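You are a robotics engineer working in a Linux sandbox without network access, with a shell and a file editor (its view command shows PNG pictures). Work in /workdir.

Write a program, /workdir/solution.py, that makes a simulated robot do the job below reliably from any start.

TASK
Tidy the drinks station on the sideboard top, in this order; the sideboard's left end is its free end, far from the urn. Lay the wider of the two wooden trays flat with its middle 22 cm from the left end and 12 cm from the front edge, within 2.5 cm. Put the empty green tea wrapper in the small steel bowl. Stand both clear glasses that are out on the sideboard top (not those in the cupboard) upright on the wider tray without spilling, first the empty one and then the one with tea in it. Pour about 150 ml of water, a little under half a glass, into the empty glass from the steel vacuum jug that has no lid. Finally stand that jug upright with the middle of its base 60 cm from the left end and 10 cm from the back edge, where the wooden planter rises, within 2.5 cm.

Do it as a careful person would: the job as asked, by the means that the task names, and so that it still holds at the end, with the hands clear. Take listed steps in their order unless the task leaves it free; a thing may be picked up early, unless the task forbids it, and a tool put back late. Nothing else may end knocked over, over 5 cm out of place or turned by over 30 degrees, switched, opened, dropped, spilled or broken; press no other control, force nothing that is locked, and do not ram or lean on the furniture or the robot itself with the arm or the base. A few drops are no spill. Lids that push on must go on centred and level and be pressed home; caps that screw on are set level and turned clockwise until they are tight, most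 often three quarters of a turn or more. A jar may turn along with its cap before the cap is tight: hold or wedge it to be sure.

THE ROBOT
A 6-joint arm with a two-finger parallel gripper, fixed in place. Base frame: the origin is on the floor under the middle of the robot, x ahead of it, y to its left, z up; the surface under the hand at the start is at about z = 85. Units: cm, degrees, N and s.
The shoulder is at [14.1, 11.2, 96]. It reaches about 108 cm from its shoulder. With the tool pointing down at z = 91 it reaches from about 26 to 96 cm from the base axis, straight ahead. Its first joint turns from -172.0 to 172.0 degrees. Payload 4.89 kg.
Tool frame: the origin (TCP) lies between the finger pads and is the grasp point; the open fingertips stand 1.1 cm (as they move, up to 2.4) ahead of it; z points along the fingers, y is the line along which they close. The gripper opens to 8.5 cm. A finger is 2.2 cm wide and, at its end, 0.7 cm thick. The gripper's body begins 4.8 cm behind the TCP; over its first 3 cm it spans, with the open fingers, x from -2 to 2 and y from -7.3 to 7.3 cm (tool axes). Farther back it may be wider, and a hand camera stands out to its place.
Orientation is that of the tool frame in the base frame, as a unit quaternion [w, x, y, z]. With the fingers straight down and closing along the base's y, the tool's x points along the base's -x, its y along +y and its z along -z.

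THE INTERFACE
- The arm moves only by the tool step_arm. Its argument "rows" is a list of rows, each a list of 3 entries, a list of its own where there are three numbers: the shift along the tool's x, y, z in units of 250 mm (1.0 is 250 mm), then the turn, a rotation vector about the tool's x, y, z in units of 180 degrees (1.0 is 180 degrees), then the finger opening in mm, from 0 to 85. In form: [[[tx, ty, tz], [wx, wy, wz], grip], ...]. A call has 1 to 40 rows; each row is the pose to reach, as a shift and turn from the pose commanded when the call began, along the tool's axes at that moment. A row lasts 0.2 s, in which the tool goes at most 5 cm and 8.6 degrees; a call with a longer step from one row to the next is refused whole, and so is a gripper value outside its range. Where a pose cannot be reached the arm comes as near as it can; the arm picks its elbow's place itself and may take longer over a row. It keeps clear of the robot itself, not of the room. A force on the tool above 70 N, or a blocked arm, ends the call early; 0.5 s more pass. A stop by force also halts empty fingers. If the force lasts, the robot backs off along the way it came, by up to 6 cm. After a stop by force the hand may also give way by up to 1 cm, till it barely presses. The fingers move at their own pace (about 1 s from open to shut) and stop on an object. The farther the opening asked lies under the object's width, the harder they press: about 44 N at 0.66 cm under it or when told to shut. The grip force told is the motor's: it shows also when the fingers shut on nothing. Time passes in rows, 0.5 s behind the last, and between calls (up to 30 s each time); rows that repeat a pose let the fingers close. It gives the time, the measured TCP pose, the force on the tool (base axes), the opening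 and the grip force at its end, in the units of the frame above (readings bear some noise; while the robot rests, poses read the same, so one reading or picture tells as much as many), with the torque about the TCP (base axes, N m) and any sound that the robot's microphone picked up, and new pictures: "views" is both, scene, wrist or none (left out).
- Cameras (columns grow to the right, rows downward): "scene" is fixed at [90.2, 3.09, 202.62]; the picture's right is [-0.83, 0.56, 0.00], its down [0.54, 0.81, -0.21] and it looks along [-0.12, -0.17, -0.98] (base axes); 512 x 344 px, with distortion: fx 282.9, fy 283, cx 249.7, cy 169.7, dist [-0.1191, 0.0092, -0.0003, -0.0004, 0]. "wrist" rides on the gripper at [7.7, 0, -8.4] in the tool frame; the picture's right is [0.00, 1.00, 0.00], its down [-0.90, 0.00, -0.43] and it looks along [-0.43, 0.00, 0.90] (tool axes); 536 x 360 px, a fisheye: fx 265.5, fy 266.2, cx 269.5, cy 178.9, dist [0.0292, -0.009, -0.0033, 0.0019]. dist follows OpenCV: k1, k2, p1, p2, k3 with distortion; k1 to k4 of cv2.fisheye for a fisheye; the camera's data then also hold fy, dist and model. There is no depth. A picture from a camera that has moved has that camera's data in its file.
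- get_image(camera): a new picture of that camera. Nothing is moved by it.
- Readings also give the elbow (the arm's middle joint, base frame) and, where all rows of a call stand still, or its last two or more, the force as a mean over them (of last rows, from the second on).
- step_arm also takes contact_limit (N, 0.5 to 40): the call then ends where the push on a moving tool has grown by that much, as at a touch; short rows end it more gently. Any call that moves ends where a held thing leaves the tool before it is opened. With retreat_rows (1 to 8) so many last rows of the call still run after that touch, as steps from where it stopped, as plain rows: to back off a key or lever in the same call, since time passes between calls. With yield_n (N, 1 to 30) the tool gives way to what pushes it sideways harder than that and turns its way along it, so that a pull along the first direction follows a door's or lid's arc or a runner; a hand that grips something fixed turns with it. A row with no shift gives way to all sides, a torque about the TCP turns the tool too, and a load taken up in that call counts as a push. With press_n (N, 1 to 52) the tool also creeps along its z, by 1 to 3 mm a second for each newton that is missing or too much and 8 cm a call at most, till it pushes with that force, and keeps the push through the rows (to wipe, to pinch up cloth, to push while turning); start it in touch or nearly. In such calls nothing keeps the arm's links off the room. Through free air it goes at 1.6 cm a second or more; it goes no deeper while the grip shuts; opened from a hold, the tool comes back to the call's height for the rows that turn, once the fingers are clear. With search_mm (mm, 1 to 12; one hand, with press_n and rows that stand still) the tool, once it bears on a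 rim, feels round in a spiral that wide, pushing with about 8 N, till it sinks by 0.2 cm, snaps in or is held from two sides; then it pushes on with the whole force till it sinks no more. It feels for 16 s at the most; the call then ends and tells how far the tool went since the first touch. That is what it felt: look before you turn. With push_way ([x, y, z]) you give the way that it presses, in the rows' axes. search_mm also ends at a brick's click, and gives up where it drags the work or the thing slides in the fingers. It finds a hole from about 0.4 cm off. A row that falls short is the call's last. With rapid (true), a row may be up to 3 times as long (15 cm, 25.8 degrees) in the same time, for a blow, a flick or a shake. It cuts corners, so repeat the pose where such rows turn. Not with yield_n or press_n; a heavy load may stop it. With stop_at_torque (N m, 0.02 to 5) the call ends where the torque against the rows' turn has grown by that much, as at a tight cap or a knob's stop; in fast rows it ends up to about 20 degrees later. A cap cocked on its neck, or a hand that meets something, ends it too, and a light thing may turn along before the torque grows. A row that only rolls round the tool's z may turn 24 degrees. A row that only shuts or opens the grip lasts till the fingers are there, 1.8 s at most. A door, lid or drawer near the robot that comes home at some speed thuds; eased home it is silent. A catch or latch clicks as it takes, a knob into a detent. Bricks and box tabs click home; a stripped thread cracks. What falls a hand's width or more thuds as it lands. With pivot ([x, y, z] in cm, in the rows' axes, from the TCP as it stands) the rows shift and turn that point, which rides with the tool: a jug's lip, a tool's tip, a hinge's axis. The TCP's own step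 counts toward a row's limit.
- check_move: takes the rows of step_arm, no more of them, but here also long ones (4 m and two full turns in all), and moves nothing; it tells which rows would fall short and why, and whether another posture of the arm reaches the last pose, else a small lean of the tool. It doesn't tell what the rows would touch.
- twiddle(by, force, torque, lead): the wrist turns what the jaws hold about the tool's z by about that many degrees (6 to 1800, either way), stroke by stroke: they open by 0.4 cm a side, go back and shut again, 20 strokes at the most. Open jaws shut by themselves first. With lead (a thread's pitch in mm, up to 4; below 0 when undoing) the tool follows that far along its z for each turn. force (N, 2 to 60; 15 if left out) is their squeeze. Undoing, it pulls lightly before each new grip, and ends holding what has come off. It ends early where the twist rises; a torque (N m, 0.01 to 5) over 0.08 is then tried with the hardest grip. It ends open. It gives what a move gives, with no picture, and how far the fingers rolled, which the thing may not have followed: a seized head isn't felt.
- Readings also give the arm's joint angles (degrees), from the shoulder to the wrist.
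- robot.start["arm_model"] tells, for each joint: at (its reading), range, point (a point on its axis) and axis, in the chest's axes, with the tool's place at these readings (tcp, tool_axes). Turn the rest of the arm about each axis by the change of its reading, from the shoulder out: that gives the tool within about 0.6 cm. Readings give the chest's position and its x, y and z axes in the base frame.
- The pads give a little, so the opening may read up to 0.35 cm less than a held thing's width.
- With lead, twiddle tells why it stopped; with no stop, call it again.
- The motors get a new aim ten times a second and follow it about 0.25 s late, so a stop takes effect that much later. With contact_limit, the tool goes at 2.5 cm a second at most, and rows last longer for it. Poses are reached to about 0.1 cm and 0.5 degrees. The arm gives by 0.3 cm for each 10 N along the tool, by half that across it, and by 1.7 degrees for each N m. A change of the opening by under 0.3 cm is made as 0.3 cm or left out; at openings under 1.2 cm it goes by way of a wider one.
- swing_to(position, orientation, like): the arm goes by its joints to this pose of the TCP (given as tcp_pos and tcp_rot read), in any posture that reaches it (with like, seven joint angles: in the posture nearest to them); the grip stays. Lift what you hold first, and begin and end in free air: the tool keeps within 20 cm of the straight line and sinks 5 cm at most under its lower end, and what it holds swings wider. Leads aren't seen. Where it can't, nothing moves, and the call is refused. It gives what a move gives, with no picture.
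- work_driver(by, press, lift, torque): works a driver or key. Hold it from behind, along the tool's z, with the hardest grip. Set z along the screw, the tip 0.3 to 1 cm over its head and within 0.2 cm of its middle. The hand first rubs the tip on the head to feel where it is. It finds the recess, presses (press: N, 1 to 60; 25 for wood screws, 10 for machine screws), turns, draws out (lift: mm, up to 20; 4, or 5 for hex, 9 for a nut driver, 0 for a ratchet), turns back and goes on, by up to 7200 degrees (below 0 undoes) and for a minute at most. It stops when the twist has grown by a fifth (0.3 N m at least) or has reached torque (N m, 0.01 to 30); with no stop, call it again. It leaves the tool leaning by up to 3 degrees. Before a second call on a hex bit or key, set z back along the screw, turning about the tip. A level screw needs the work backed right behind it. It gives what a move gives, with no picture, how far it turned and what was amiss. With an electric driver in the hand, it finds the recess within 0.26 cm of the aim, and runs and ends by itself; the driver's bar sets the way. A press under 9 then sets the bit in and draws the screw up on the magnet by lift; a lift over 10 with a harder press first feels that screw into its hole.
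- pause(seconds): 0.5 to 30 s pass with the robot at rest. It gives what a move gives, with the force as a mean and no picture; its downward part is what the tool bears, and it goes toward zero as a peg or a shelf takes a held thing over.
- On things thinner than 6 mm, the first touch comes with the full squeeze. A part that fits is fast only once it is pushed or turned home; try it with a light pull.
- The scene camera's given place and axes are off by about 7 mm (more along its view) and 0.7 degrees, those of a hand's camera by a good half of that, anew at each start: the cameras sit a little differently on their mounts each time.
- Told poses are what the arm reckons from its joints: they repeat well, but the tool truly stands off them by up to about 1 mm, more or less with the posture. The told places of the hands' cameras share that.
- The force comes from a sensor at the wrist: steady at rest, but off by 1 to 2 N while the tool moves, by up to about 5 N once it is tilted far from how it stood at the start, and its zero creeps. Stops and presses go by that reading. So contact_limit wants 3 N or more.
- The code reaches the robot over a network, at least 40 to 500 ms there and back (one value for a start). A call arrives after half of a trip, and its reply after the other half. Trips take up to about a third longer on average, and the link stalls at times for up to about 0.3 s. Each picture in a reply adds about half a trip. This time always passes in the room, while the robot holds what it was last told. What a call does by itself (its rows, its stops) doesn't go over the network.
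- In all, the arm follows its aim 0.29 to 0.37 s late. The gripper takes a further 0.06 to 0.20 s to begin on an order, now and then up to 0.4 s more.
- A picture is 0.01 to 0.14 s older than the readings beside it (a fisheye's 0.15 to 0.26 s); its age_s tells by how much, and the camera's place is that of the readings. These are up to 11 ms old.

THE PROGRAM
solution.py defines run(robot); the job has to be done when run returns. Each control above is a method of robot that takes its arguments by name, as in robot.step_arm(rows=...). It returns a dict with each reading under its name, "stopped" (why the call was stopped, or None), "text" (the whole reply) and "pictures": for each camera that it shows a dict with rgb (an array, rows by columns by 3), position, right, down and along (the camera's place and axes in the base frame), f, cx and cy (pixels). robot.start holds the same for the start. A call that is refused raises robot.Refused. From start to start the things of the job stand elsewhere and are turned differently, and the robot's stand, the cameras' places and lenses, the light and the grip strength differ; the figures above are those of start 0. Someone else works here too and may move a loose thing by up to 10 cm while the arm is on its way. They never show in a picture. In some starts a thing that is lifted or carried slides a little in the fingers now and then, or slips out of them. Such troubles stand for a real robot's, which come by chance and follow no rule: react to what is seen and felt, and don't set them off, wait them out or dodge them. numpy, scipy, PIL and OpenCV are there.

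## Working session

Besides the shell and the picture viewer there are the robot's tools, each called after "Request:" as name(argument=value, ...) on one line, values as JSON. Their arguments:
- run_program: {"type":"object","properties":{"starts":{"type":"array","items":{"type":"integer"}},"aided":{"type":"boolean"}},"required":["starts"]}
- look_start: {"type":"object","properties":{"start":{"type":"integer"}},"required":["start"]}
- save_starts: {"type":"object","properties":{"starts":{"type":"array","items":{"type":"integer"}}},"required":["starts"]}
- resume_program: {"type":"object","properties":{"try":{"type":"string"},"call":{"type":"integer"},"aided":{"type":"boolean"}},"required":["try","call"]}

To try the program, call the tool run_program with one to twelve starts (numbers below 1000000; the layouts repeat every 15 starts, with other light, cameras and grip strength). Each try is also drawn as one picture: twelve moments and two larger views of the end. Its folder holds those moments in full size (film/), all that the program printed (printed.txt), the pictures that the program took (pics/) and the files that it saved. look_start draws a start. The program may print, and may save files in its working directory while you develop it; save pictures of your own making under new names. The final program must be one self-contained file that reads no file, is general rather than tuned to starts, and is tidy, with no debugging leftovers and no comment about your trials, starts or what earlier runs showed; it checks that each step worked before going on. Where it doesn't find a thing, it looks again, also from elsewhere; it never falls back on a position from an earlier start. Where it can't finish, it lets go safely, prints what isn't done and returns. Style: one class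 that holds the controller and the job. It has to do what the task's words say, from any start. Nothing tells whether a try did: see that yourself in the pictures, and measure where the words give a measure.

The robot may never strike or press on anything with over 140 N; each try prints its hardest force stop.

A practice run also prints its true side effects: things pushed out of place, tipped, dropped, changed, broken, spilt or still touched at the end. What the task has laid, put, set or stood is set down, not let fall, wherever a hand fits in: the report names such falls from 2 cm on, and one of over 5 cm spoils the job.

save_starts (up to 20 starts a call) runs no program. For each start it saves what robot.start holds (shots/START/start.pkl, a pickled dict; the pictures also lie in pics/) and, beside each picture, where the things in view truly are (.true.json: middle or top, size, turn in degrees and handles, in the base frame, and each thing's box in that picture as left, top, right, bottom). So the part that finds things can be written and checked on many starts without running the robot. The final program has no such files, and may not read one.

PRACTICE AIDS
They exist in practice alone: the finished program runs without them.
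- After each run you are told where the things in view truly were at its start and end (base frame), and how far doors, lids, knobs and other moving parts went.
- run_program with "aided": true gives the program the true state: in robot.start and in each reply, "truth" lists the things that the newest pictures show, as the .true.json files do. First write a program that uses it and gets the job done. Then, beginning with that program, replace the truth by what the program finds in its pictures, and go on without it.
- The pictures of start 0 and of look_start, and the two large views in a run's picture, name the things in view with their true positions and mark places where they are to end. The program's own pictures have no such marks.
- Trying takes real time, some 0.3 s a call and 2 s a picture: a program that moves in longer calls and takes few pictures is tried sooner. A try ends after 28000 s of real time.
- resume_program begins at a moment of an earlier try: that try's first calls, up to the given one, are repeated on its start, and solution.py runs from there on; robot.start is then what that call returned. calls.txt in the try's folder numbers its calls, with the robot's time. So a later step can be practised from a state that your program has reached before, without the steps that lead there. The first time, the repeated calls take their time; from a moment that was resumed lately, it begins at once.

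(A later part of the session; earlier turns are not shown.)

```bash
cd /workdir && wc -l dev/main.py && sed -n 1,420p dev/main.py
```

```text
1088 dev/main.py
"""Tidies the drinks station: tray, tea wrapper, two glasses, a pour and the jug.

Lengths are in cm, angles in degrees, forces in N. Everything is planned in the sideboard's frame:
its origin is the front left corner of the top, x runs to the back, y to the left, z up.
"""
import cv2
import numpy as np
from scipy import ndimage, optimize, sparse
from scipy.sparse import csgraph
from scipy.spatial.transform import Rotation, Slerp

X, Y, Z = np.eye(3)
OUT_OF_REACH = 'the pose is out of reach'
TOP_HEIGHT = 85.0
END_OVERHANG = 0.4  # how far the frame's rounded edge shows past the top's left end
WHOLE_TOP = (3, 68, -112, -2)  # the part of the top that is searched: x from, to, y from, to

TRAY_GOAL = np.array([12.0, -22.0, 0.0])
JUG_FROM_LEFT, JUG_FROM_BACK = 60.0, 10.0
POUR_ML = 150.0

# The shapes of the things.
TRAY_LENGTH, WIDE_TRAY, NARROW_TRAY, TRAY_HEIGHT, TRAY_FLOOR = 30.0, 18.8, 14.0, 1.75, 0.75
BOWL_RIM, BOWL_HEIGHT = 4.9, 5.2
GLASS_RIM, GLASS_HEIGHT, GLASS_WALL_LEAN = 4.53, 8.6, 7.0
GLASS_LEVELS, GLASS_RADII, GLASS_ML = (1.15, 4.0, 8.6), (3.65, 4.08, 4.4), (0.0, 132.0, 378.0)  # its inside
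# The jug, from the middle of its base, with x toward the spout: a steel body under a black collar.
JUG_LEVELS = np.array([0.0, 2.0, 5.0, 12.0, 16.0, 20.0, 23.7, 27.0, 29.8])
JUG_RADII = np.array([6.5, 6.8, 6.9, 6.7, 6.35, 5.85, 5.3, 4.9, 4.85])
JUG_COLLAR, JUG_HEIGHT = 23.7, 29.8
JUG_LIP = np.array([6.0, 0.0, 29.6])
JUG_HANDLE = np.array([[-x, 0, z] for x, z in (
    (9.7, 13.7), (9.92, 14.4), (10.1, 15.1), (10.3, 16), (10.47, 17), (10.6, 18), (10.73, 20), (10.73, 22),
    (10.5, 24), (10.15, 25.1), (9.6, 26), (8.8, 26.8), (7.8, 27.2))])
JUG_GRASP = JUG_HANDLE[5]
POUR_HEADING = -95.0
JUG_STOP = np.array([33.0, -11.0, 0.0])  # where the jug is upright before and after the pour
WRIST_SENSOR = 0.14  # metres behind the TCP
ML_PER_NEWTON, ML_PER_NEWTON_METRE = 102.0, 1000.0

# Rounds of places (x, y, z, heading, lean) from which the hand camera covers the top.
LOOKOUTS = (
    ((14, -30, 30, 0, 0), (14, -72, 30, 0, 0), (39, -35, 28, 0, 8), (37, -60, 25, 0, 10), (37, -82, 25, -20, 10)),
    ((10, -50, 26, 15, 0), (22, -88, 26, -20, 5), (26, -20, 28, 25, 5), (30, -72, 22, -10, 15),
     (44, -50, 24, -20, 15), (40, -92, 24, -30, 20)),
    ((20, -40, 36, -25, -5), (20, -65, 22, 10, 0), (30, -95, 22, -35, 20), (44, -72, 22, 5, 20),
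     (44, -25, 24, 20, 10)),
)


def turn(axis, degrees):
    return Rotation.from_rotvec(np.asarray(axis) * degrees, degrees=True).as_matrix()


def toward(heading):
    return turn(Z, heading) @ X


def hand(heading=0.0, lean=0.0):
    """The tool's axes with the fingers leaning from straight down toward a heading."""
    return turn(Z, heading) @ turn(Y, 180 - lean)


def fingertip(opening):
    """How far the fingertips stand ahead of the TCP at an opening in mm."""
    return 0.9 * np.sqrt(32.6 - (opening / 20 - 0.49) ** 2) - 2.77


def around(point, reach):
    """The box on the top within reach of a point."""
    x, y = np.clip(point[:2], [0, -120], [75, 0])
    return max(x - reach, -3), x + reach, y - reach, min(y + reach, 3)


def apart(a, b):
    return np.linalg.norm((np.asarray(a) - b)[..., :2], axis=-1)


def circle(count):
    angles = np.linspace(0, 2 * np.pi, count, endpoint=False)
    return np.column_stack([np.cos(angles), np.sin(angles), np.zeros(count)])


def tray_outline(width, heading):
    """Points on a tray's rim, from its middle, and the outward directions there."""
    half = np.array([TRAY_LENGTH / 2, width / 2, 1.0])
    points = circle(120) / np.cbrt((np.abs(circle(120) / half) ** 3).sum(1))[:, None]
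    outward = points * np.abs(points) / half ** 3
    outward /= np.linalg.norm(outward, axis=1, keepdims=True)
    return points @ turn(Z, heading).T, outward @ turn(Z, heading).T


def jug_outline(eye):
    """The jug's contours as seen from a point in its frame: points, outward directions, and which are black."""
    bearing, distance = np.arctan2(eye[1], eye[0]), np.hypot(*eye[:2])
    levels = np.arange(1.0, 29.5)
    radii = np.interp(levels, JUG_LEVELS, JUG_RADII)
    flare = np.gradient(radii)
    grazing = (radii + flare * (eye[2] - levels)) / distance
    parts = []
    for side in (-1, 1):
        angles = bearing + side * np.arccos(np.clip(grazing, -1, 1))
        radial = np.column_stack([np.cos(angles), np.sin(angles), 0 * angles])
        points = radial * radii[:, None] + np.outer(levels, Z)
        keep = np.abs(grazing) < 0.9
        parts.append((points[keep], (radial - np.outer(flare, Z))[keep], levels[keep] > JUG_COLLAR))

    radial = circle(36)
    for level, end in ((0.0, -1), (JUG_COLLAR, -1), (JUG_HEIGHT, 1)):
        points = radial * np.interp(level, JUG_LEVELS, JUG_RADII) + level * Z
        rays = (eye - points) / np.linalg.norm(eye - points, axis=1, keepdims=True)
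        facing = (rays * (radial + 0.1 * Z)).sum(1)
        keep = facing > 0.1 if level == JUG_COLLAR else (facing > 0) != (end * rays[:, 2] > 0)
        if level == JUG_HEIGHT:
            keep &= radial[:, 0] < 0.8
        outward = np.cross(np.cross(Z, radial), rays)
        outward *= np.sign((outward * (end * Z + radial * (level != JUG_COLLAR))).sum(1))[:, None]
        parts.append((points[keep], outward[keep], np.full(keep.sum(), level > 0)))

    across = np.cross(np.gradient(JUG_HANDLE, axis=0), JUG_HANDLE - eye)
    across /= np.linalg.norm(across, axis=1, keepdims=True)
    half = np.linalg.norm(across * [0.66, 1.2, 0.66], axis=1, keepdims=True)
    parts += [(JUG_HANDLE + side * across * half, side * across, np.ones(len(half), bool)) for side in (-1, 1)]
    points, outward, black = (np.concatenate(column) for column in zip(*parts))
    return points, outward / np.linalg.norm(outward, axis=1, keepdims=True), black


class DrinksStation:
    def __init__(self, robot):
        self.robot = robot
        self.state = robot.start
        self.grip = 85.0
        self.origin, self.axes = TOP_HEIGHT * Z, np.eye(3)  # the sideboard's frame in the base frame
        self.depth = None
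        self.mounts = {'wrist': np.zeros(6), 'scene': np.zeros(6)}  # corrections of the cameras' poses
        self.places = {}  # where each thing was last seen
        self.headings = {}
        self.holding = None
        self.jug_in_hand = None  # the jug's base and axes in the tool's frame
        self.jug_weight = 0.0
        self.unloaded = 0.0  # the upward force that is read with nothing in the hand
        self.random = np.random.default_rng(0)

    def run(self):
        steps = [
            ('finding the sideboard', self.find_sideboard),
            ('laying the wide tray', self.lay_tray),
            ('putting the wrapper in the bowl', self.put_wrapper_away),
            ('standing the empty glass on the tray', lambda: self.stand_glass('empty glass')),
            ('standing the tea glass on the tray', lambda: self.stand_glass('tea glass')),
            ('pouring the water', lambda: self.pour_water(POUR_ML)),
            ('standing the jug in its place', self.stand_jug),
            ('the last check', self.check_station),
        ]
        for done, (_, step) in enumerate(steps):
            try:
                step()
            except (RuntimeError, self.robot.Refused) as trouble:
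                print(f'Stopped: {trouble}. Not done:', '; '.join(name for name, _ in steps[done:]))
                break
        else:
            print('The drinks station is tidy.')
        try:
            self.let_go()
        except (RuntimeError, self.robot.Refused) as trouble:
            print(f'The hand may not be clear: {trouble}.')

    # ---------------------------------------------------------------- moving

    @property
    def pos(self):
        return self.axes.T @ (np.array(self.state['tcp_pos']) - self.origin)

    @property
    def ori(self):
        return self.axes.T @ Rotation.from_quat(np.roll(self.state['tcp_rot'], -1)).as_matrix()

    def send(self, poses, grips=None, **options):
        """Runs one row for each pose and tells why the call was stopped, if it was."""
        pos, ori = self.pos, self.ori
        grips = [self.grip] * len(poses) if grips is None else grips
        rows = [[(ori.T @ (p - pos) / 25).tolist(),
                 (Rotation.from_matrix(ori.T @ r).as_rotvec() / np.pi).tolist(), float(grip)]
                for (p, r), grip in zip(poses, grips)]
        self.state = self.robot.step_arm(rows=rows, views='none', **options)
        self.grip = grips[-1]
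        return self.state['stopped']

    def follow(self, poses, step=4.5, spin=8.0, **options):
        """Goes through the poses with soft starts and stops; tells why it ended early, if it did."""
        poses = [(self.pos, self.ori)] + list(poses)
        points = np.array([p for p, _ in poses])
        turns = Rotation.from_matrix(np.array([r for _, r in poses]))
        rows = np.maximum(np.linalg.norm(np.diff(points, axis=0), axis=1) / step,
                          np.degrees((turns[:-1].inv() * turns[1:]).magnitude()) / spin)
        knots = np.r_[0, np.cumsum(rows + 1e-6)]
        ends = np.linspace(0, knots[-1], int(knots[-1] // 25) + 2)
        for begin, end in zip(ends, ends[1:]):
            share = np.linspace(0, 1, int(1.5 * (end - begin)) + 2)[1:]
            at = np.minimum(begin + (end - begin) * share ** 2 * (3 - 2 * share), knots[-1])
            path = np.column_stack([np.interp(at, knots, column) for column in points.T])
            stopped = self.send(list(zip(path, Slerp(knots, turns)(at).as_matrix())), **options)
            if stopped:
                return stopped
            if 'press_n' not in options and np.linalg.norm(self.pos - path[-1]) > 2:
                return OUT_OF_REACH
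        return None

    def move(self, pos, ori=None, **options):
        """A move with nothing in the hand that has to arrive."""
        pose = np.array(pos, float), self.ori if ori is None else ori
        for _ in range(3):
            stopped = self.follow([pose], **options)
            if not stopped:
                return
            if 'left the tool' not in stopped:
                break
        raise RuntimeError(f'the hand did not get through ({stopped})')

    def feel(self, pos, limit=4.0, step=0.4):
        """Goes slowly toward a point and tells whether the hand met something on the way."""
        count = min(40, int(np.linalg.norm(pos - self.pos) / step) + 1)
        poses = [(p, self.ori) for p in np.linspace(self.pos, pos, count + 1)[1:]]
        return bool(self.send(poses, contact_limit=limit))

    def fingers(self, opening):
        """Opens or shuts the fingers and gives the width at which they came to rest."""
        for _ in range(2):
            if not self.send([(self.pos, self.ori)] * 3, [opening] * 3):
                break
        return self.state['grip_width']

    def rise(self, height):
        if self.pos[2] < height:
            self.move([*self.pos[:2], height])

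    def lean_to(self, point):
        """A heading and a lean of the fingers with which the arm reaches a point on the top well."""
        way = point + self.axes.T @ self.origin
        heading = np.degrees(np.arctan2(way[1], way[0]))
        return np.clip(heading, -30, 10), np.clip(1.3 * (np.hypot(*way[:2]) - 82), 0, 30)

    def route(self, start, goal, radius, ignore=()):
        """A low way across the top for a round thing: round the others if it can, else over them."""
        cells = np.stack(np.meshgrid(np.arange(0.0, 72), np.arange(-115.0, 1), [0.0], indexing='ij'), -1)[:, :, 0]
        depth, along = cells[..., 0], cells[..., 1]
        # Tall things stand along the back on the right, and the top has edges to fall from.
        cost = 1 + sum(np.maximum(0, over) ** 2 for over in (9 - depth, along + 9, np.minimum(depth - 51, -50 - along)))
        height = np.full(depth.shape, 1.3)
        for name, place in self.places.items():
            if name in ignore or name == 'wrapper':
                continue
            if name in self.headings and 'tray' in name:
                outline = place + tray_outline(WIDE_TRAY if name == 'wide tray' else NARROW_TRAY, self.headings[name])[0]
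                free = np.ones(depth.shape, np.uint8)
                cv2.fillPoly(free, [np.rint(outline[:, 1::-1] - cells[0, 0, 1::-1]).astype(np.int32)], 0)
                gap, top = ndimage.distance_transform_edt(free) - radius, TRAY_HEIGHT
            else:
                size, top = {'bowl': (5.0, BOWL_HEIGHT), 'jug': (12.0, 30.0)}.get(name, (4.7, GLASS_HEIGHT))
                gap = apart(cells, place) - size - radius
            cost = cost + 0.05 * top ** 2 * np.clip(4 - gap, 0, 4) ** 2
            height = np.where(gap < 0.8, np.maximum(height, min(top, GLASS_HEIGHT) + 1.3), height)

        index = np.arange(depth.size).reshape(depth.shape)
        links = [(index[:-1], index[1:], 1.0), (index[:, :-1], index[:, 1:], 1.0),
                 (index[:-1, :-1], index[1:, 1:], 1.41), (index[:-1, 1:], index[1:, :-1], 1.41)]
        graph = sum(sparse.coo_matrix((length * (cost.flat[a] + cost.flat[b]).ravel(), (a.ravel(), b.ravel())),
                                      shape=(depth.size,) * 2) for a, b, length in links)
        first, last = (apart(cells, point).argmin() for point in (start, goal))
        onward = csgraph.dijkstra(graph, directed=False, indices=last, return_predecessors=True)[1]
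        way = [first]
        while way[-1] != last:
            way.append(onward[way[-1]])
        path = np.vstack([[start] * 6, cells.reshape(-1, 3)[way], [goal] * 6])
        path = ndimage.uniform_filter1d(path, 7, axis=0, mode='nearest')
        lifts = ndimage.maximum_filter1d(np.pad(height.flat[way], 6, mode='edge'), 9)
        path[:, 2] = ndimage.uniform_filter1d(lifts, 7, mode='nearest')
        return path

    # ---------------------------------------------------------------- seeing

    def picture(self, camera='wrist'):
        picture = dict(self.robot.get_image(camera=camera)['pictures'][camera], camera=camera, grip=self.grip)
        picture['log'] = np.log(np.asarray(picture['rgb'], np.float32) + 10)
        return picture

    def look(self, x, y, z, heading, lean):
        """A picture from a pose of the hand, or from as near to it as the arm reaches."""
        stopped = self.follow([(np.array([x, y, z], float), hand(heading, lean))])
        if stopped and stopped != OUT_OF_REACH:
            raise RuntimeError(f'the hand did not get through ({stopped})')
        return self.picture()

    def eye(self, picture, mount=None):
        """The place and the axes (right, down, along) of the camera that took a picture."""
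        mount = self.mounts[picture['camera']] if mount is None else mount
        axes = self.axes.T @ np.column_stack([picture['right'], picture['down'], picture['along']])
        place = self.axes.T @ (np.array(picture['position']) - self.origin)
        return place + axes @ mount[:3], axes @ turn(mount[3:], 1)

    def pixels(self, picture, points):
        """Where points appear in a picture, and whether they are in view and clear of the fingers."""
        place, axes = self.eye(picture)
        x, y, z = np.moveaxis((points - place) @ axes, -1, 0)
        k = picture['dist']
        if picture['model'] == 'fisheye':
            off = np.hypot(x, y) + 1e-9
            angle = np.arctan2(off, z)
            scale = angle * np.polyval([k[3], k[2], k[1], k[0], 1], angle ** 2) / off
            x, y, seen = x * scale, y * scale, angle < 1.06
        else:
            x, y = x / z, y / z
            r2 = x * x + y * y
            scale, seen = np.polyval([k[4], k[1], k[0], 1], r2), (z > 0) & (r2 < 2)
            x, y = (x * scale + 2 * k[2] * x * y + k[3] * (r2 + 2 * x * x),
                    y * scale + 2 * k[3] * x * y + k[2] * (r2 + 2 * y * y))
        u, v = picture['f'] * x + picture['cx'], picture['fy'] * y + picture['cy']
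        rows, columns = picture['log'].shape[:2]
        seen &= (u > 2) & (u < columns - 3) & (v > 2) & (v < rows - 3)
        if picture['camera'] == 'wrist':
            beside = np.abs(x) - 0.07 - 0.0042 * picture['grip']
            seen &= y < np.select([beside < -0.16, beside < 0.14], [0.48, 0.08], 0.27)
        return np.stack([u, v], -1).astype(np.float32), seen

    def from_above(self, picture, box, height, scale):
        """A picture's log colours on a level plane, with `scale` cells per cm; also what is seen, and the cells."""
        x, y = np.meshgrid(np.arange(box[0], box[1], 1 / scale), np.arange(box[2], box[3], 1 / scale), indexing='ij')
        cells = np.stack([x, y, np.full(x.shape, height)], -1)
        uv, seen = self.pixels(picture, cells)
        return cv2.remap(picture['log'], uv, None, cv2.INTER_LINEAR, borderMode=cv2.BORDER_REPLICATE), seen, cells

    def colours(self, pictures, points):
        """The log colours of the points that the pictures show."""
        found = []
        for picture in pictures:
            uv, seen = self.pixels(picture, points)
            found.append(cv2.remap(picture['log'], uv[None], None, cv2.INTER_LINEAR)[0][seen])
        return np.vstack(found)

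    def calibrate(self, pictures, box):
        """Corrects both cameras' poses so that the pattern on the top coincides in all pictures."""
        scale, half = 4, 13
        views = []
        for picture in pictures:
            image, seen, cells = self.from_above(picture, box, 0.0, scale)
            pattern = image @ np.float32([1.3, 0.2, -1])
            views.append((ndimage.gaussian_filter(pattern, 1.2) - ndimage.gaussian_filter(pattern, 6), seen))
        matches = []
        for i, j in zip(*np.triu_indices(len(pictures), 1)):
            slack = 20 if pictures[j]['camera'] == 'scene' else 10
            wide = half + slack
            mask = ndimage.minimum_filter(views[i][1] & views[j][1], 2 * half + 9).astype(np.uint8)
            mask[:wide] = mask[-wide:] = mask[:, :wide] = mask[:, -wide:] = 0
            corners = cv2.goodFeaturesToTrack(views[i][0], 40, 0.04, 9, mask=mask, blockSize=9)
            here, there = [], []
            for c, r in [] if corners is None else corners[:, 0].astype(int):
                fit = cv2.matchTemplate(views[j][0][r - wide:r + wide + 1, c - wide:c + wide + 1],
                                        views[i][0][r - half:r + half + 1, c - half:c + half + 1], cv2.TM_CCOEFF_NORMED)
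                if fit.max() > 0.75:
                    here.append(cells[r, c])
                    there.append(cells[r, c] + np.r_[self.summit(fit) - slack, 0] / scale)
            if here:
                matches.append([(pictures[n], (np.array(points) - self.eye(pictures[n])[0]) @ self.eye(pictures[n])[1])
                                for n, points in ((i, here), (j, there))])
        if sum(len(pair[0][1]) for pair in matches) < 30:
            return False

        def on_top(picture, rays, mounts):
            place, axes = self.eye(picture, mounts[:6] if picture['camera'] == 'wrist' else mounts[6:])
            rays = rays @ axes.T
            return place[:2] - rays[:, :2] * place[2] / rays[:, 2:]

        def misfit(mounts):
            gaps = [(on_top(*a, mounts) - on_top(*b, mounts)).ravel() / 0.08 for a, b in matches]
            return np.concatenate(gaps + [mounts / np.repeat([0.5, 1.0], 6)])

        mounts = np.zeros(12)
        for loss in ('soft_l1', 'cauchy'):
            mounts = optimize.least_squares(misfit, mounts, loss=loss).x
        self.mounts = {'wrist': mounts[:6], 'scene': mounts[6:]}
        return np.median(np.abs(misfit(mounts))) < 1.5

    @staticmethod
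    def summit(values):
        """The row and column of a map's highest point, to a fraction of a cell."""
        r, c = np.unravel_index(values.argmax(), values.shape)
        padded = np.pad(values, 1, mode='reflect')
        lines = padded[r:r + 3, c + 1], padded[r + 1, c:c + 3]
        return np.array([r, c]) + [0.5 * (a - b) / (a + b - 2 * top - 1e-9) for a, top, b in lines]

    @staticmethod
    def along_outline(fields, offsets, weights):
        """For every cell, the mean of the weighted fields on an outline (in cells) laid around it."""
        size = int(np.abs(offsets).max()) + 2
        r, c = (np.rint(offsets[:, :2]).astype(int) + size).T
        total = 0
        for field, weight in zip(fields, weights):
            kernel = np.zeros((2 * size + 1,) * 2, np.float32)
            np.add.at(kernel, (r, c), weight / len(offsets))
            total = total + cv2.filter2D(np.float32(field), -1, kernel, borderType=cv2.BORDER_CONSTANT)
        return total

    def profile(self, pictures, box, axis, blend):
        """A blend of the colours across a box on the top, as the median along the other axis."""
        views = [self.from_above(picture, box, 0.0, 4) for picture in pictures]
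        values = np.ma.concatenate([np.ma.array(image @ blend, mask=~seen) for image, seen, _ in views], 1 - axis)
        return views[0][2][..., axis].mean(1 - axis), np.ma.median(values, 1 - axis).filled(np.nan)

    def see_edge(self, pictures, box, axis):
        """The outer side of the wooden frame round the runner: the front edge (axis 0) or the left end (1)."""
        places, wood = self.profile(pictures, box, axis, np.array([1, 0, -1]))
        if axis == 0:
            places, wood = places[::-1], wood[::-1]
        strips = np.lib.stride_tricks.sliding_window_view(wood, 30)
        contrast = strips[:, 12:21].mean(1) - np.maximum(strips[:, :8].mean(1), strips[:, 21:].mean(1))
        contrast = np.nan_to_num(contrast)
        if contrast.max() < 0.25:
            return None
        return np.interp(self.summit(contrast[None])[1] + 20.5, np.arange(len(places)), places)
```

```bash
cd /workdir && sed -n 420,760p dev/main.py
```

```text
    def see_tray(self, pictures, box, width):
        """The middle and the heading of the tray of this width, or None."""
        scale, fields = 3, 0
        for picture in pictures:
            image, seen, cells = self.from_above(picture, np.add(box, [-16, 16, -16, 16]), TRAY_HEIGHT, scale)
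            slope = np.array([ndimage.gaussian_filter(image[..., 0], 1.2, order) for order in ((1, 0), (0, 1))])
            fields = fields + np.array([*slope / np.sqrt((slope ** 2).sum(0) + 0.05 ** 2), np.ones(seen.shape)]) * seen
        inside = np.s_[16 * scale:-16 * scale, 16 * scale:-16 * scale]
        fields = fields[:2] / (fields[2] + 0.1)

        def fit(heading):
            points, outward = tray_outline(width, heading)
            return self.along_outline(fields, points * scale, -outward.T[:2])[inside]

        heading = max(range(-90, 90, 5), key=lambda h: fit(h).max())
        heading = max(range(heading - 3, heading + 4), key=lambda h: fit(h).max())
        score = fit(heading)
        if score.max() < 0.4:
            return None
        return np.r_[cells[inside][0, 0, :2] + self.summit(score) / scale, 0], heading

    def see_rims(self, pictures, box, radius, height, faintest, tint=0.0):
        """The middles of thin bright rings at a height, with their clearness, the clearest first."""
        scale, fields = 6, 0
        for picture in pictures:
            image, seen, cells = self.from_above(picture, np.add(box, [-6, 6, -6, 6]), height, scale)
            grey = image.mean(2)
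            bend = np.array([ndimage.gaussian_filter(grey, 1.0, order) for order in ((2, 0), (1, 1), (0, 2))])
            power = (bend ** 2).sum(0)
            clutter = cv2.GaussianBlur(power, (0, 0), scale)
            bend /= np.sqrt(power + 0.5 * clutter + faintest ** 2)
            a, b = (ndimage.gaussian_filter(image[..., 2] - image[..., 0], 1.2, order) for order in ((1, 0), (0, 1)))
            power = a * a + b * b
            bend -= tint * np.array([a * a - b * b, 2 * a * b, b * b - a * a]) / (power + cv2.GaussianBlur(power, (0, 0), scale) + 1e-4)
            fields = fields + np.array([*bend, np.ones(seen.shape)]) * seen
        u, v, _ = circle(180).T
        offsets = circle(180) * radius * scale
        score = self.along_outline(fields[:3], offsets, [-u * u, -2 * u * v, -v * v])
        score /= np.maximum(self.along_outline(fields[3:], offsets, [1.0]), 0.7) + 0.2
        score, cells = (whole[6 * scale:-6 * scale, 6 * scale:-6 * scale] for whole in (score, cells))
        rims = []
        for _ in range(6):
            place = np.r_[cells[0, 0, :2] + self.summit(score) / scale, 0]
            rims.append((place, score.max()))
            score[apart(cells, place) < 3] = 0
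        return rims

    def see_bowl(self, pictures, box):
        place, clearness = self.see_rims(pictures, box, BOWL_RIM, BOWL_HEIGHT, 0.05)[0]
        return place if clearness > 0.32 else None

    def see_glass(self, pictures, box, name):
        """The base of the tea glass or the empty glass, standing on the top or on the wide tray."""
        others = [self.places[other] for other in ('bowl', 'jug') if other in self.places]
        redness = [1, -1.5, 0.5]
        cast = np.median([np.median(picture['log'][::8, ::8] @ redness) for picture in pictures])
        rims = [(place + floor * Z, clearness) for floor in (0.0, TRAY_FLOOR)
                for place, clearness in self.see_rims(pictures, box, GLASS_RIM, GLASS_HEIGHT + floor, 0.008, 0.5)
                if self.on_tray(place) == (floor > 0)]
        for place, clearness in sorted(rims, key=lambda rim: -rim[1]):
            drink = self.colours(pictures, place + circle(30) * 2 + 3 * Z)
            if clearness < (0.36 if len(pictures) == 1 else 0.48) or not len(drink):
                continue
            is_tea = np.percentile(drink @ redness, 70) > cast + 0.27
            if is_tea == (name == 'tea glass') and all(apart(place, other) > 9 for other in others):
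                return place
        return None

    def on_tray(self, place):
        if 'wide tray' not in self.places:
            return False
        local = (place - self.places['wide tray']) @ turn(Z, self.headings['wide tray'])
        return (np.abs(2 * local[:2] / [TRAY_LENGTH, WIDE_TRAY]) ** 3).sum() < 1

    def see_wrapper(self, pictures, box, least=8.0):
        """The middle and the heading of the largest lime green patch, if it has at least that area."""
        views = [self.from_above(picture, box, 1.2, 4) for picture in pictures]
        votes = sum(seen * ((image @ [-1, 1.5, -0.5] > 0.58) & (image @ [0, 1, -1] > 0.9)) for image, seen, _ in views)
        lime = ndimage.binary_fill_holes(ndimage.binary_closing(votes > 0.5 * sum(view[1] for view in views), iterations=2))
        labels, count = ndimage.label(ndimage.binary_opening(lime))
        areas = np.bincount(labels.ravel())[1:] / 16
        if not count or areas.max() < least:
            return None
        patch = views[0][2][labels == areas.argmax() + 1]
        heading = cv2.minAreaRect(np.float32(patch[:, :2]))[2]
        return patch.mean(0) * [1, 1, 0], (heading + 45) % 90 - 45

    def see(self, name, pictures, box):
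        """Notes where the pictures show a thing within a box, and tells whether they do."""
        if name == 'bowl':
            found = self.see_bowl(pictures, box)
        elif name == 'wrapper':
            found = self.see_wrapper(pictures, box)
        elif 'tray' in name:
            found = self.see_tray(pictures, box, WIDE_TRAY if name == 'wide tray' else NARROW_TRAY)
        else:
            found = self.see_glass(pictures, box, name)
        if isinstance(found, tuple):
            self.places[name], self.headings[name] = found
        elif found is not None:
            self.places[name] = found
        return found is not None

    def search(self, *names):
        """Looks over the whole top for these things, and again from elsewhere for those that it misses."""
        self.rise(22)
        for name in names:
            self.places.pop(name, None)
        for lookouts in LOOKOUTS:
            pictures = [self.look(*lookout) for lookout in lookouts]
            names = [name for name in names if not self.see(name, pictures, WHOLE_TOP)]
            if not names:
                return
        raise RuntimeError('not found: ' + ', '.join(names))

    def hover(self, name, pose_over):
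        """Takes the hand to its pose over a thing, following the thing until a look confirms its place."""
        for _ in range(5):
            expected = self.places[name]
            self.move(*pose_over())
            if not self.see(name, [self.picture()], around(expected, 12)):
                self.search(name)
            elif apart(self.places[name], expected) < 1.2:
                return self.places[name]
        raise RuntimeError(f'no clear view of the {name}')

    def find_sideboard(self):
        """Finds the front left corner roughly, calibrates the cameras there, then measures the edges."""
        self.rise(30)
        self.fingers(85)
        pictures = [self.picture('scene')]
        for x, y in ((42, -15), (36, 15), (52, 25), (50, -30)):
            front = self.see_edge(pictures, (10, 65, -50, 15), 0)
            left = None if front is None else self.see_edge(pictures, (front + 4, front + 28, -5, 75), 1)
            if left is not None:
                break
            pictures = [self.look(x, y, 36, 0, -8), self.picture('scene')]
        else:
            raise RuntimeError('the front left corner is not in view')
        self.origin = np.array([front, left, TOP_HEIGHT])

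        pictures = []
        for height in (27, 33, 23):
            pictures += [self.look(x, y, height + up, heading, lean) for x, y, up, heading, lean in (
                (10, -13, 0, 0, -5), (18, -14, -3, 70, 0), (20, -28, -6, -60, 5), (11, -45, 3, 0, -5))]
            self.move([12, -75, 30], hand())
            self.mounts = {camera: np.zeros(6) for camera in self.mounts}
            if self.calibrate(pictures + [self.picture('scene')], (-3, 40, -70, 3)):
                near, far = (self.see_edge(pictures, (-7, 10, y - 13, y + 13), 0) for y in (-18, -58))
                left = self.see_edge(pictures, (4, 22, -10, 7), 1)
                if None not in (near, far, left):
                    slant = (near - far) / 40
                    self.origin = self.origin + [near + slant * (18 + left), left + slant * 13 - END_OVERHANG, 0]
                    self.axes = turn(Z, -np.degrees(np.arctan(slant)))
                    return
        raise RuntimeError('the edges cannot be measured')

    # ---------------------------------------------------------------- tray

    def lay_tray(self):
        """Slides the wide tray to its place under the open fingers, its length along the front edge."""
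        self.search('wide tray', 'narrow tray', 'bowl', 'tea glass', 'empty glass', 'wrapper')

        def over_tray():
            heading = self.tray_heading()
            return self.places['wide tray'] - 6 * toward(heading) + 25 * Z, hand(heading)

        for _ in range(6):
            place = self.hover('wide tray', over_tray)
            heading = self.tray_heading()
            if apart(place, TRAY_GOAL) < 0.8 and abs(abs(heading) - 90) < 6:
                return
            self.move(place + 5 * Z, hand(heading))
            on_floor = self.feel(place + 0.6 * Z) and abs(self.pos[2] - fingertip(85) - TRAY_FLOOR) < 0.4
            self.see('wide tray', [self.picture(), self.picture('scene')], around(place, 11))
            if on_floor and apart(self.places['wide tray'], place) < 2.5:
                self.send([(self.pos, self.ori)] * 4, press_n=20)
                way = self.tray_way(place, heading)
                self.follow([(point + self.pos[2] * Z, hand(h)) for point, h in way], step=1.8, spin=3.5, press_n=20)
                self.places['wide tray'] = self.pos * [1, 1, 0]
                self.headings['wide tray'] = np.degrees(np.arctan2(-self.ori[1, 0], -self.ori[0, 0]))
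            self.rise(12)
        raise RuntimeError('the tray does not come to its place')

    def tray_heading(self):
        """The wide tray's heading, of its two the one that suits the wrist."""
        return (self.headings['wide tray'] + 60) % 180 - 60

    def tray_way(self, start, heading):
        """Of several curved ways for the tray, the straightest that keeps clear of the other things."""
        share = np.linspace(0, 1, 16)[1:]
        others = [place for name, place in self.places.items() if name == 'bowl' or 'glass' in name]
        ways = []
        for bow in np.array([0, 4, -4, 8, 12]) * min(1, apart(start, TRAY_GOAL) / 30):
            for timing in (1, 0.5, 2, 4):
                way = [(start + s * (TRAY_GOAL - start) + bow * np.sin(np.pi * s) * Y, heading + (90 - heading) * s ** timing)
                       for s in share]
                rim = np.vstack([point + tray_outline(WIDE_TRAY, h)[0] for point, h in way])
                gap = min([4.0, -rim[:, 1].max()] + [apart(rim, other).min() - 5 for other in others])
                ways.append((gap - 0.05 * abs(bow) - 0.1 * abs(np.log(timing)), way))
        return max(ways, key=lambda scored: scored[0])[1]

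    # ---------------------------------------------------------------- wrapper

    def put_wrapper_away(self):
        """Pinches the wrapper up, lays it in the bowl and looks whether it lies there."""
        def over(name):
            return lambda: (self.places[name] + 3 * X + 16 * Z, hand())

        for pinch in (5, 3, 3, 0, 3, 0):
            self.fingers(85)
            self.hover('bowl', over('bowl'))
            place = self.hover('wrapper', over('wrapper'))
            self.move(place + 8 * Z, hand(self.headings['wrapper']))
            self.feel(place + 0.6 * Z, step=0.6)
            floor, ori = self.pos - (fingertip(85) - 0.05) * Z, self.ori
            # The fingertips skim the floor as they close, so the wrapper folds up between them.
            openings = np.repeat([76, 66, 56, 44, 30, pinch], 2)
            self.send([(floor + fingertip(opening) * Z, ori) for opening in openings], openings)
            self.fingers(pinch)
            self.holding = 'wrapper'
            self.move(self.pos + 9 * Z, step=2)
            if self.drop_in_bowl():
                del self.places['wrapper']
                return
            self.search('wrapper', 'bowl')
        raise RuntimeError('the wrapper does not stay in the bowl')

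    def drop_in_bowl(self):
        """Lets the wrapper go low inside the bowl, and tells whether it is seen there afterwards."""
        def over_bowl():
            return self.places['bowl'] + 5 * X + 15 * Z, hand()

        for _ in range(4):
            bowl = self.hover('bowl', over_bowl)
            self.move(bowl + 10 * Z)
            if not self.feel(bowl + 4.2 * Z, limit=5, step=0.6) or self.pos[2] < 5.5:
                break
            self.rise(14)
        self.fingers(50)
        self.holding = None
        self.move(self.pos + 7 * Z, step=1.5)
        self.fingers(85)
        bowl = self.hover('bowl', over_bowl)
        found = self.see_wrapper([self.picture()], around(bowl, 9), least=6)
        return found is not None and apart(found[0], bowl) < 3.5

    # ---------------------------------------------------------------- glasses

    def glass_hold(self, base, lean):
        """The hand's pose for a pinch on the right side of the rim of a glass standing there."""
        heading = self.lean_to(base)[0]
        ori = turn(Z, heading) @ turn(X, GLASS_WALL_LEAN) @ hand(0, lean)
        return base + toward(heading - 90) * (GLASS_RIM - 0.15) + (GLASS_HEIGHT - 1) * Z, ori

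    def glass_spot(self, name):
        side = 1 if name == 'empty glass' else -1
        return self.places['wide tray'] + side * 6.8 * toward(self.tray_heading()) + TRAY_FLOOR * Z

    def glass_stands(self, name):
        """Looks from three sides whether a glass stands on its half of the tray."""
        x, y, _ = spot = self.glass_spot(name)
        self.rise(20)
        pictures = [self.look(x + dx, y + dy, 23, heading, 0) for dx, dy, heading in ((6, 0, 0), (8, -13, 20), (0, 7, -15))]
        self.see('wide tray', pictures, around(self.places['wide tray'], 12))
        return self.see(name, pictures, around(spot, 6)) and apart(self.places[name], self.glass_spot(name)) < 2

    def still_there(self, name, picture, doubted):
        """Whether a glass is where it was last seen. One picture can miss a clear glass,
        so a place that was doubted before and has been found again is trusted."""
        place = self.places[name]
        seen = self.see_glass([picture], around(place, 3), name)
        return any(other is not None and apart(other, place) < 1.1 for other in (seen, doubted))

    def stand_glass(self, name):
        """Carries a glass by its rim, low over the top, to its half of the tray."""
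        doubted = None
        for _ in range(7):
            self.search('bowl', *dict.fromkeys([name, 'tea glass']))
            place, spot = self.places[name], self.glass_spot(name)
            if apart(place, spot) > 2:
                lean = max(10, self.lean_to(place)[1])
                pos, ori = self.glass_hold(place, lean)
                self.fingers(42)
                self.move(pos - 15 * ori[:, 2], ori)
                self.move(pos - 6.5 * ori[:, 2], ori)
                if not self.still_there(name, self.picture(), doubted):
                    doubted = place
                    continue
                if not self.feel(pos, step=0.6) and 0.25 < self.fingers(0) < 1.2:
                    self.holding = name
                    path = self.route(place, spot, 4.3, ignore=[name])
                    self.follow([self.glass_hold(point, lean) for point in path], step=2.6, spin=4)
                self.release_glass()
                place = self.pos
            if apart(place, spot) < 10 and self.glass_stands(name):
                return
        raise RuntimeError(f'the {name} does not come to stand on the tray')

    def release_glass(self):
        if self.holding and self.state['grip_width'] > 0.25:
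            self.feel(self.pos * [1, 1, 0] + (GLASS_HEIGHT - 2) * Z, limit=3.5, step=0.2)
        self.fingers(30)
        self.holding = None
        self.move(self.pos - 8 * self.ori[:, 2], step=2)

    # ---------------------------------------------------------------- jug

    def fit_jug(self, pictures, base, ori, pivot, spread):
        """Fits the jug's contours to the pictures' edges, from a guess that may be off by about `spread`
        (shifts along, and turns about, the jug's axes at a pivot). Gives base, axes and how well they match."""
        offsets = np.linspace(-3, 3, 151)
        spread, moved = np.array(spread, float), np.zeros(6)
        for width in (1.0, 0.3):
            edges, rates = [], []
            for picture in pictures:
                points, outward, black = jug_outline((self.eye(picture)[0] - base) @ ori)
                uv, seen = self.pixels(picture, base + (points[:, None] + offsets[:, None] * outward[:, None]) @ ori.T)
                keep = seen[:, 60:91].all(1)
                if not keep.any():
                    continue
                blur = max(1.5, len(offsets) / np.median(np.linalg.norm(uv[:, -1] - uv[:, 0], axis=1)))
                colours = cv2.remap(picture['log'], uv, None, cv2.INTER_LINEAR, borderMode=cv2.BORDER_REPLICATE)
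                slope = ndimage.gaussian_filter1d(colours, blur, axis=1, order=1) * blur
                tint = slope - slope.mean(2, keepdims=True)
                steel = np.hypot(0.5 * slope.mean(2), 1.5 * np.linalg.norm(tint, axis=2))
                edges.append((np.arcsinh(np.where(black[:, None], slope.mean(2), steel) / 0.08) * seen)[keep])
                rates.append(np.hstack([outward, np.radians(np.cross(points - pivot, outward))])[keep])
            if not edges:
                return base, ori, 0.0
            edges, rates = np.vstack(edges), np.vstack(rates)
            best, scatter = np.zeros(6), np.diag((width * spread) ** 2)
            for blur in (5, 4, 3, 2, 1, 1, 0.5):
                trials = best + self.random.standard_normal((4000, 6)) @ np.linalg.cholesky(scatter).T
                columns = np.clip(np.rint(75 + 25 * trials @ rates.T).astype(int), 0, 150)
                softened = ndimage.gaussian_filter1d(ndimage.maximum_filter1d(edges, int(blur * width) + 1), blur * width / 2)
                match = softened[np.arange(len(edges)), columns].sum(1)
                top = trials[np.argsort(match - 1.5 * (((moved + trials) / spread) ** 2).sum(1))[-60:]]
                best, scatter = top.mean(0), 2 * np.cov(top.T) + np.diag((0.005 * spread) ** 2)
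            turned = ori @ turn(best[3:], 1)
```

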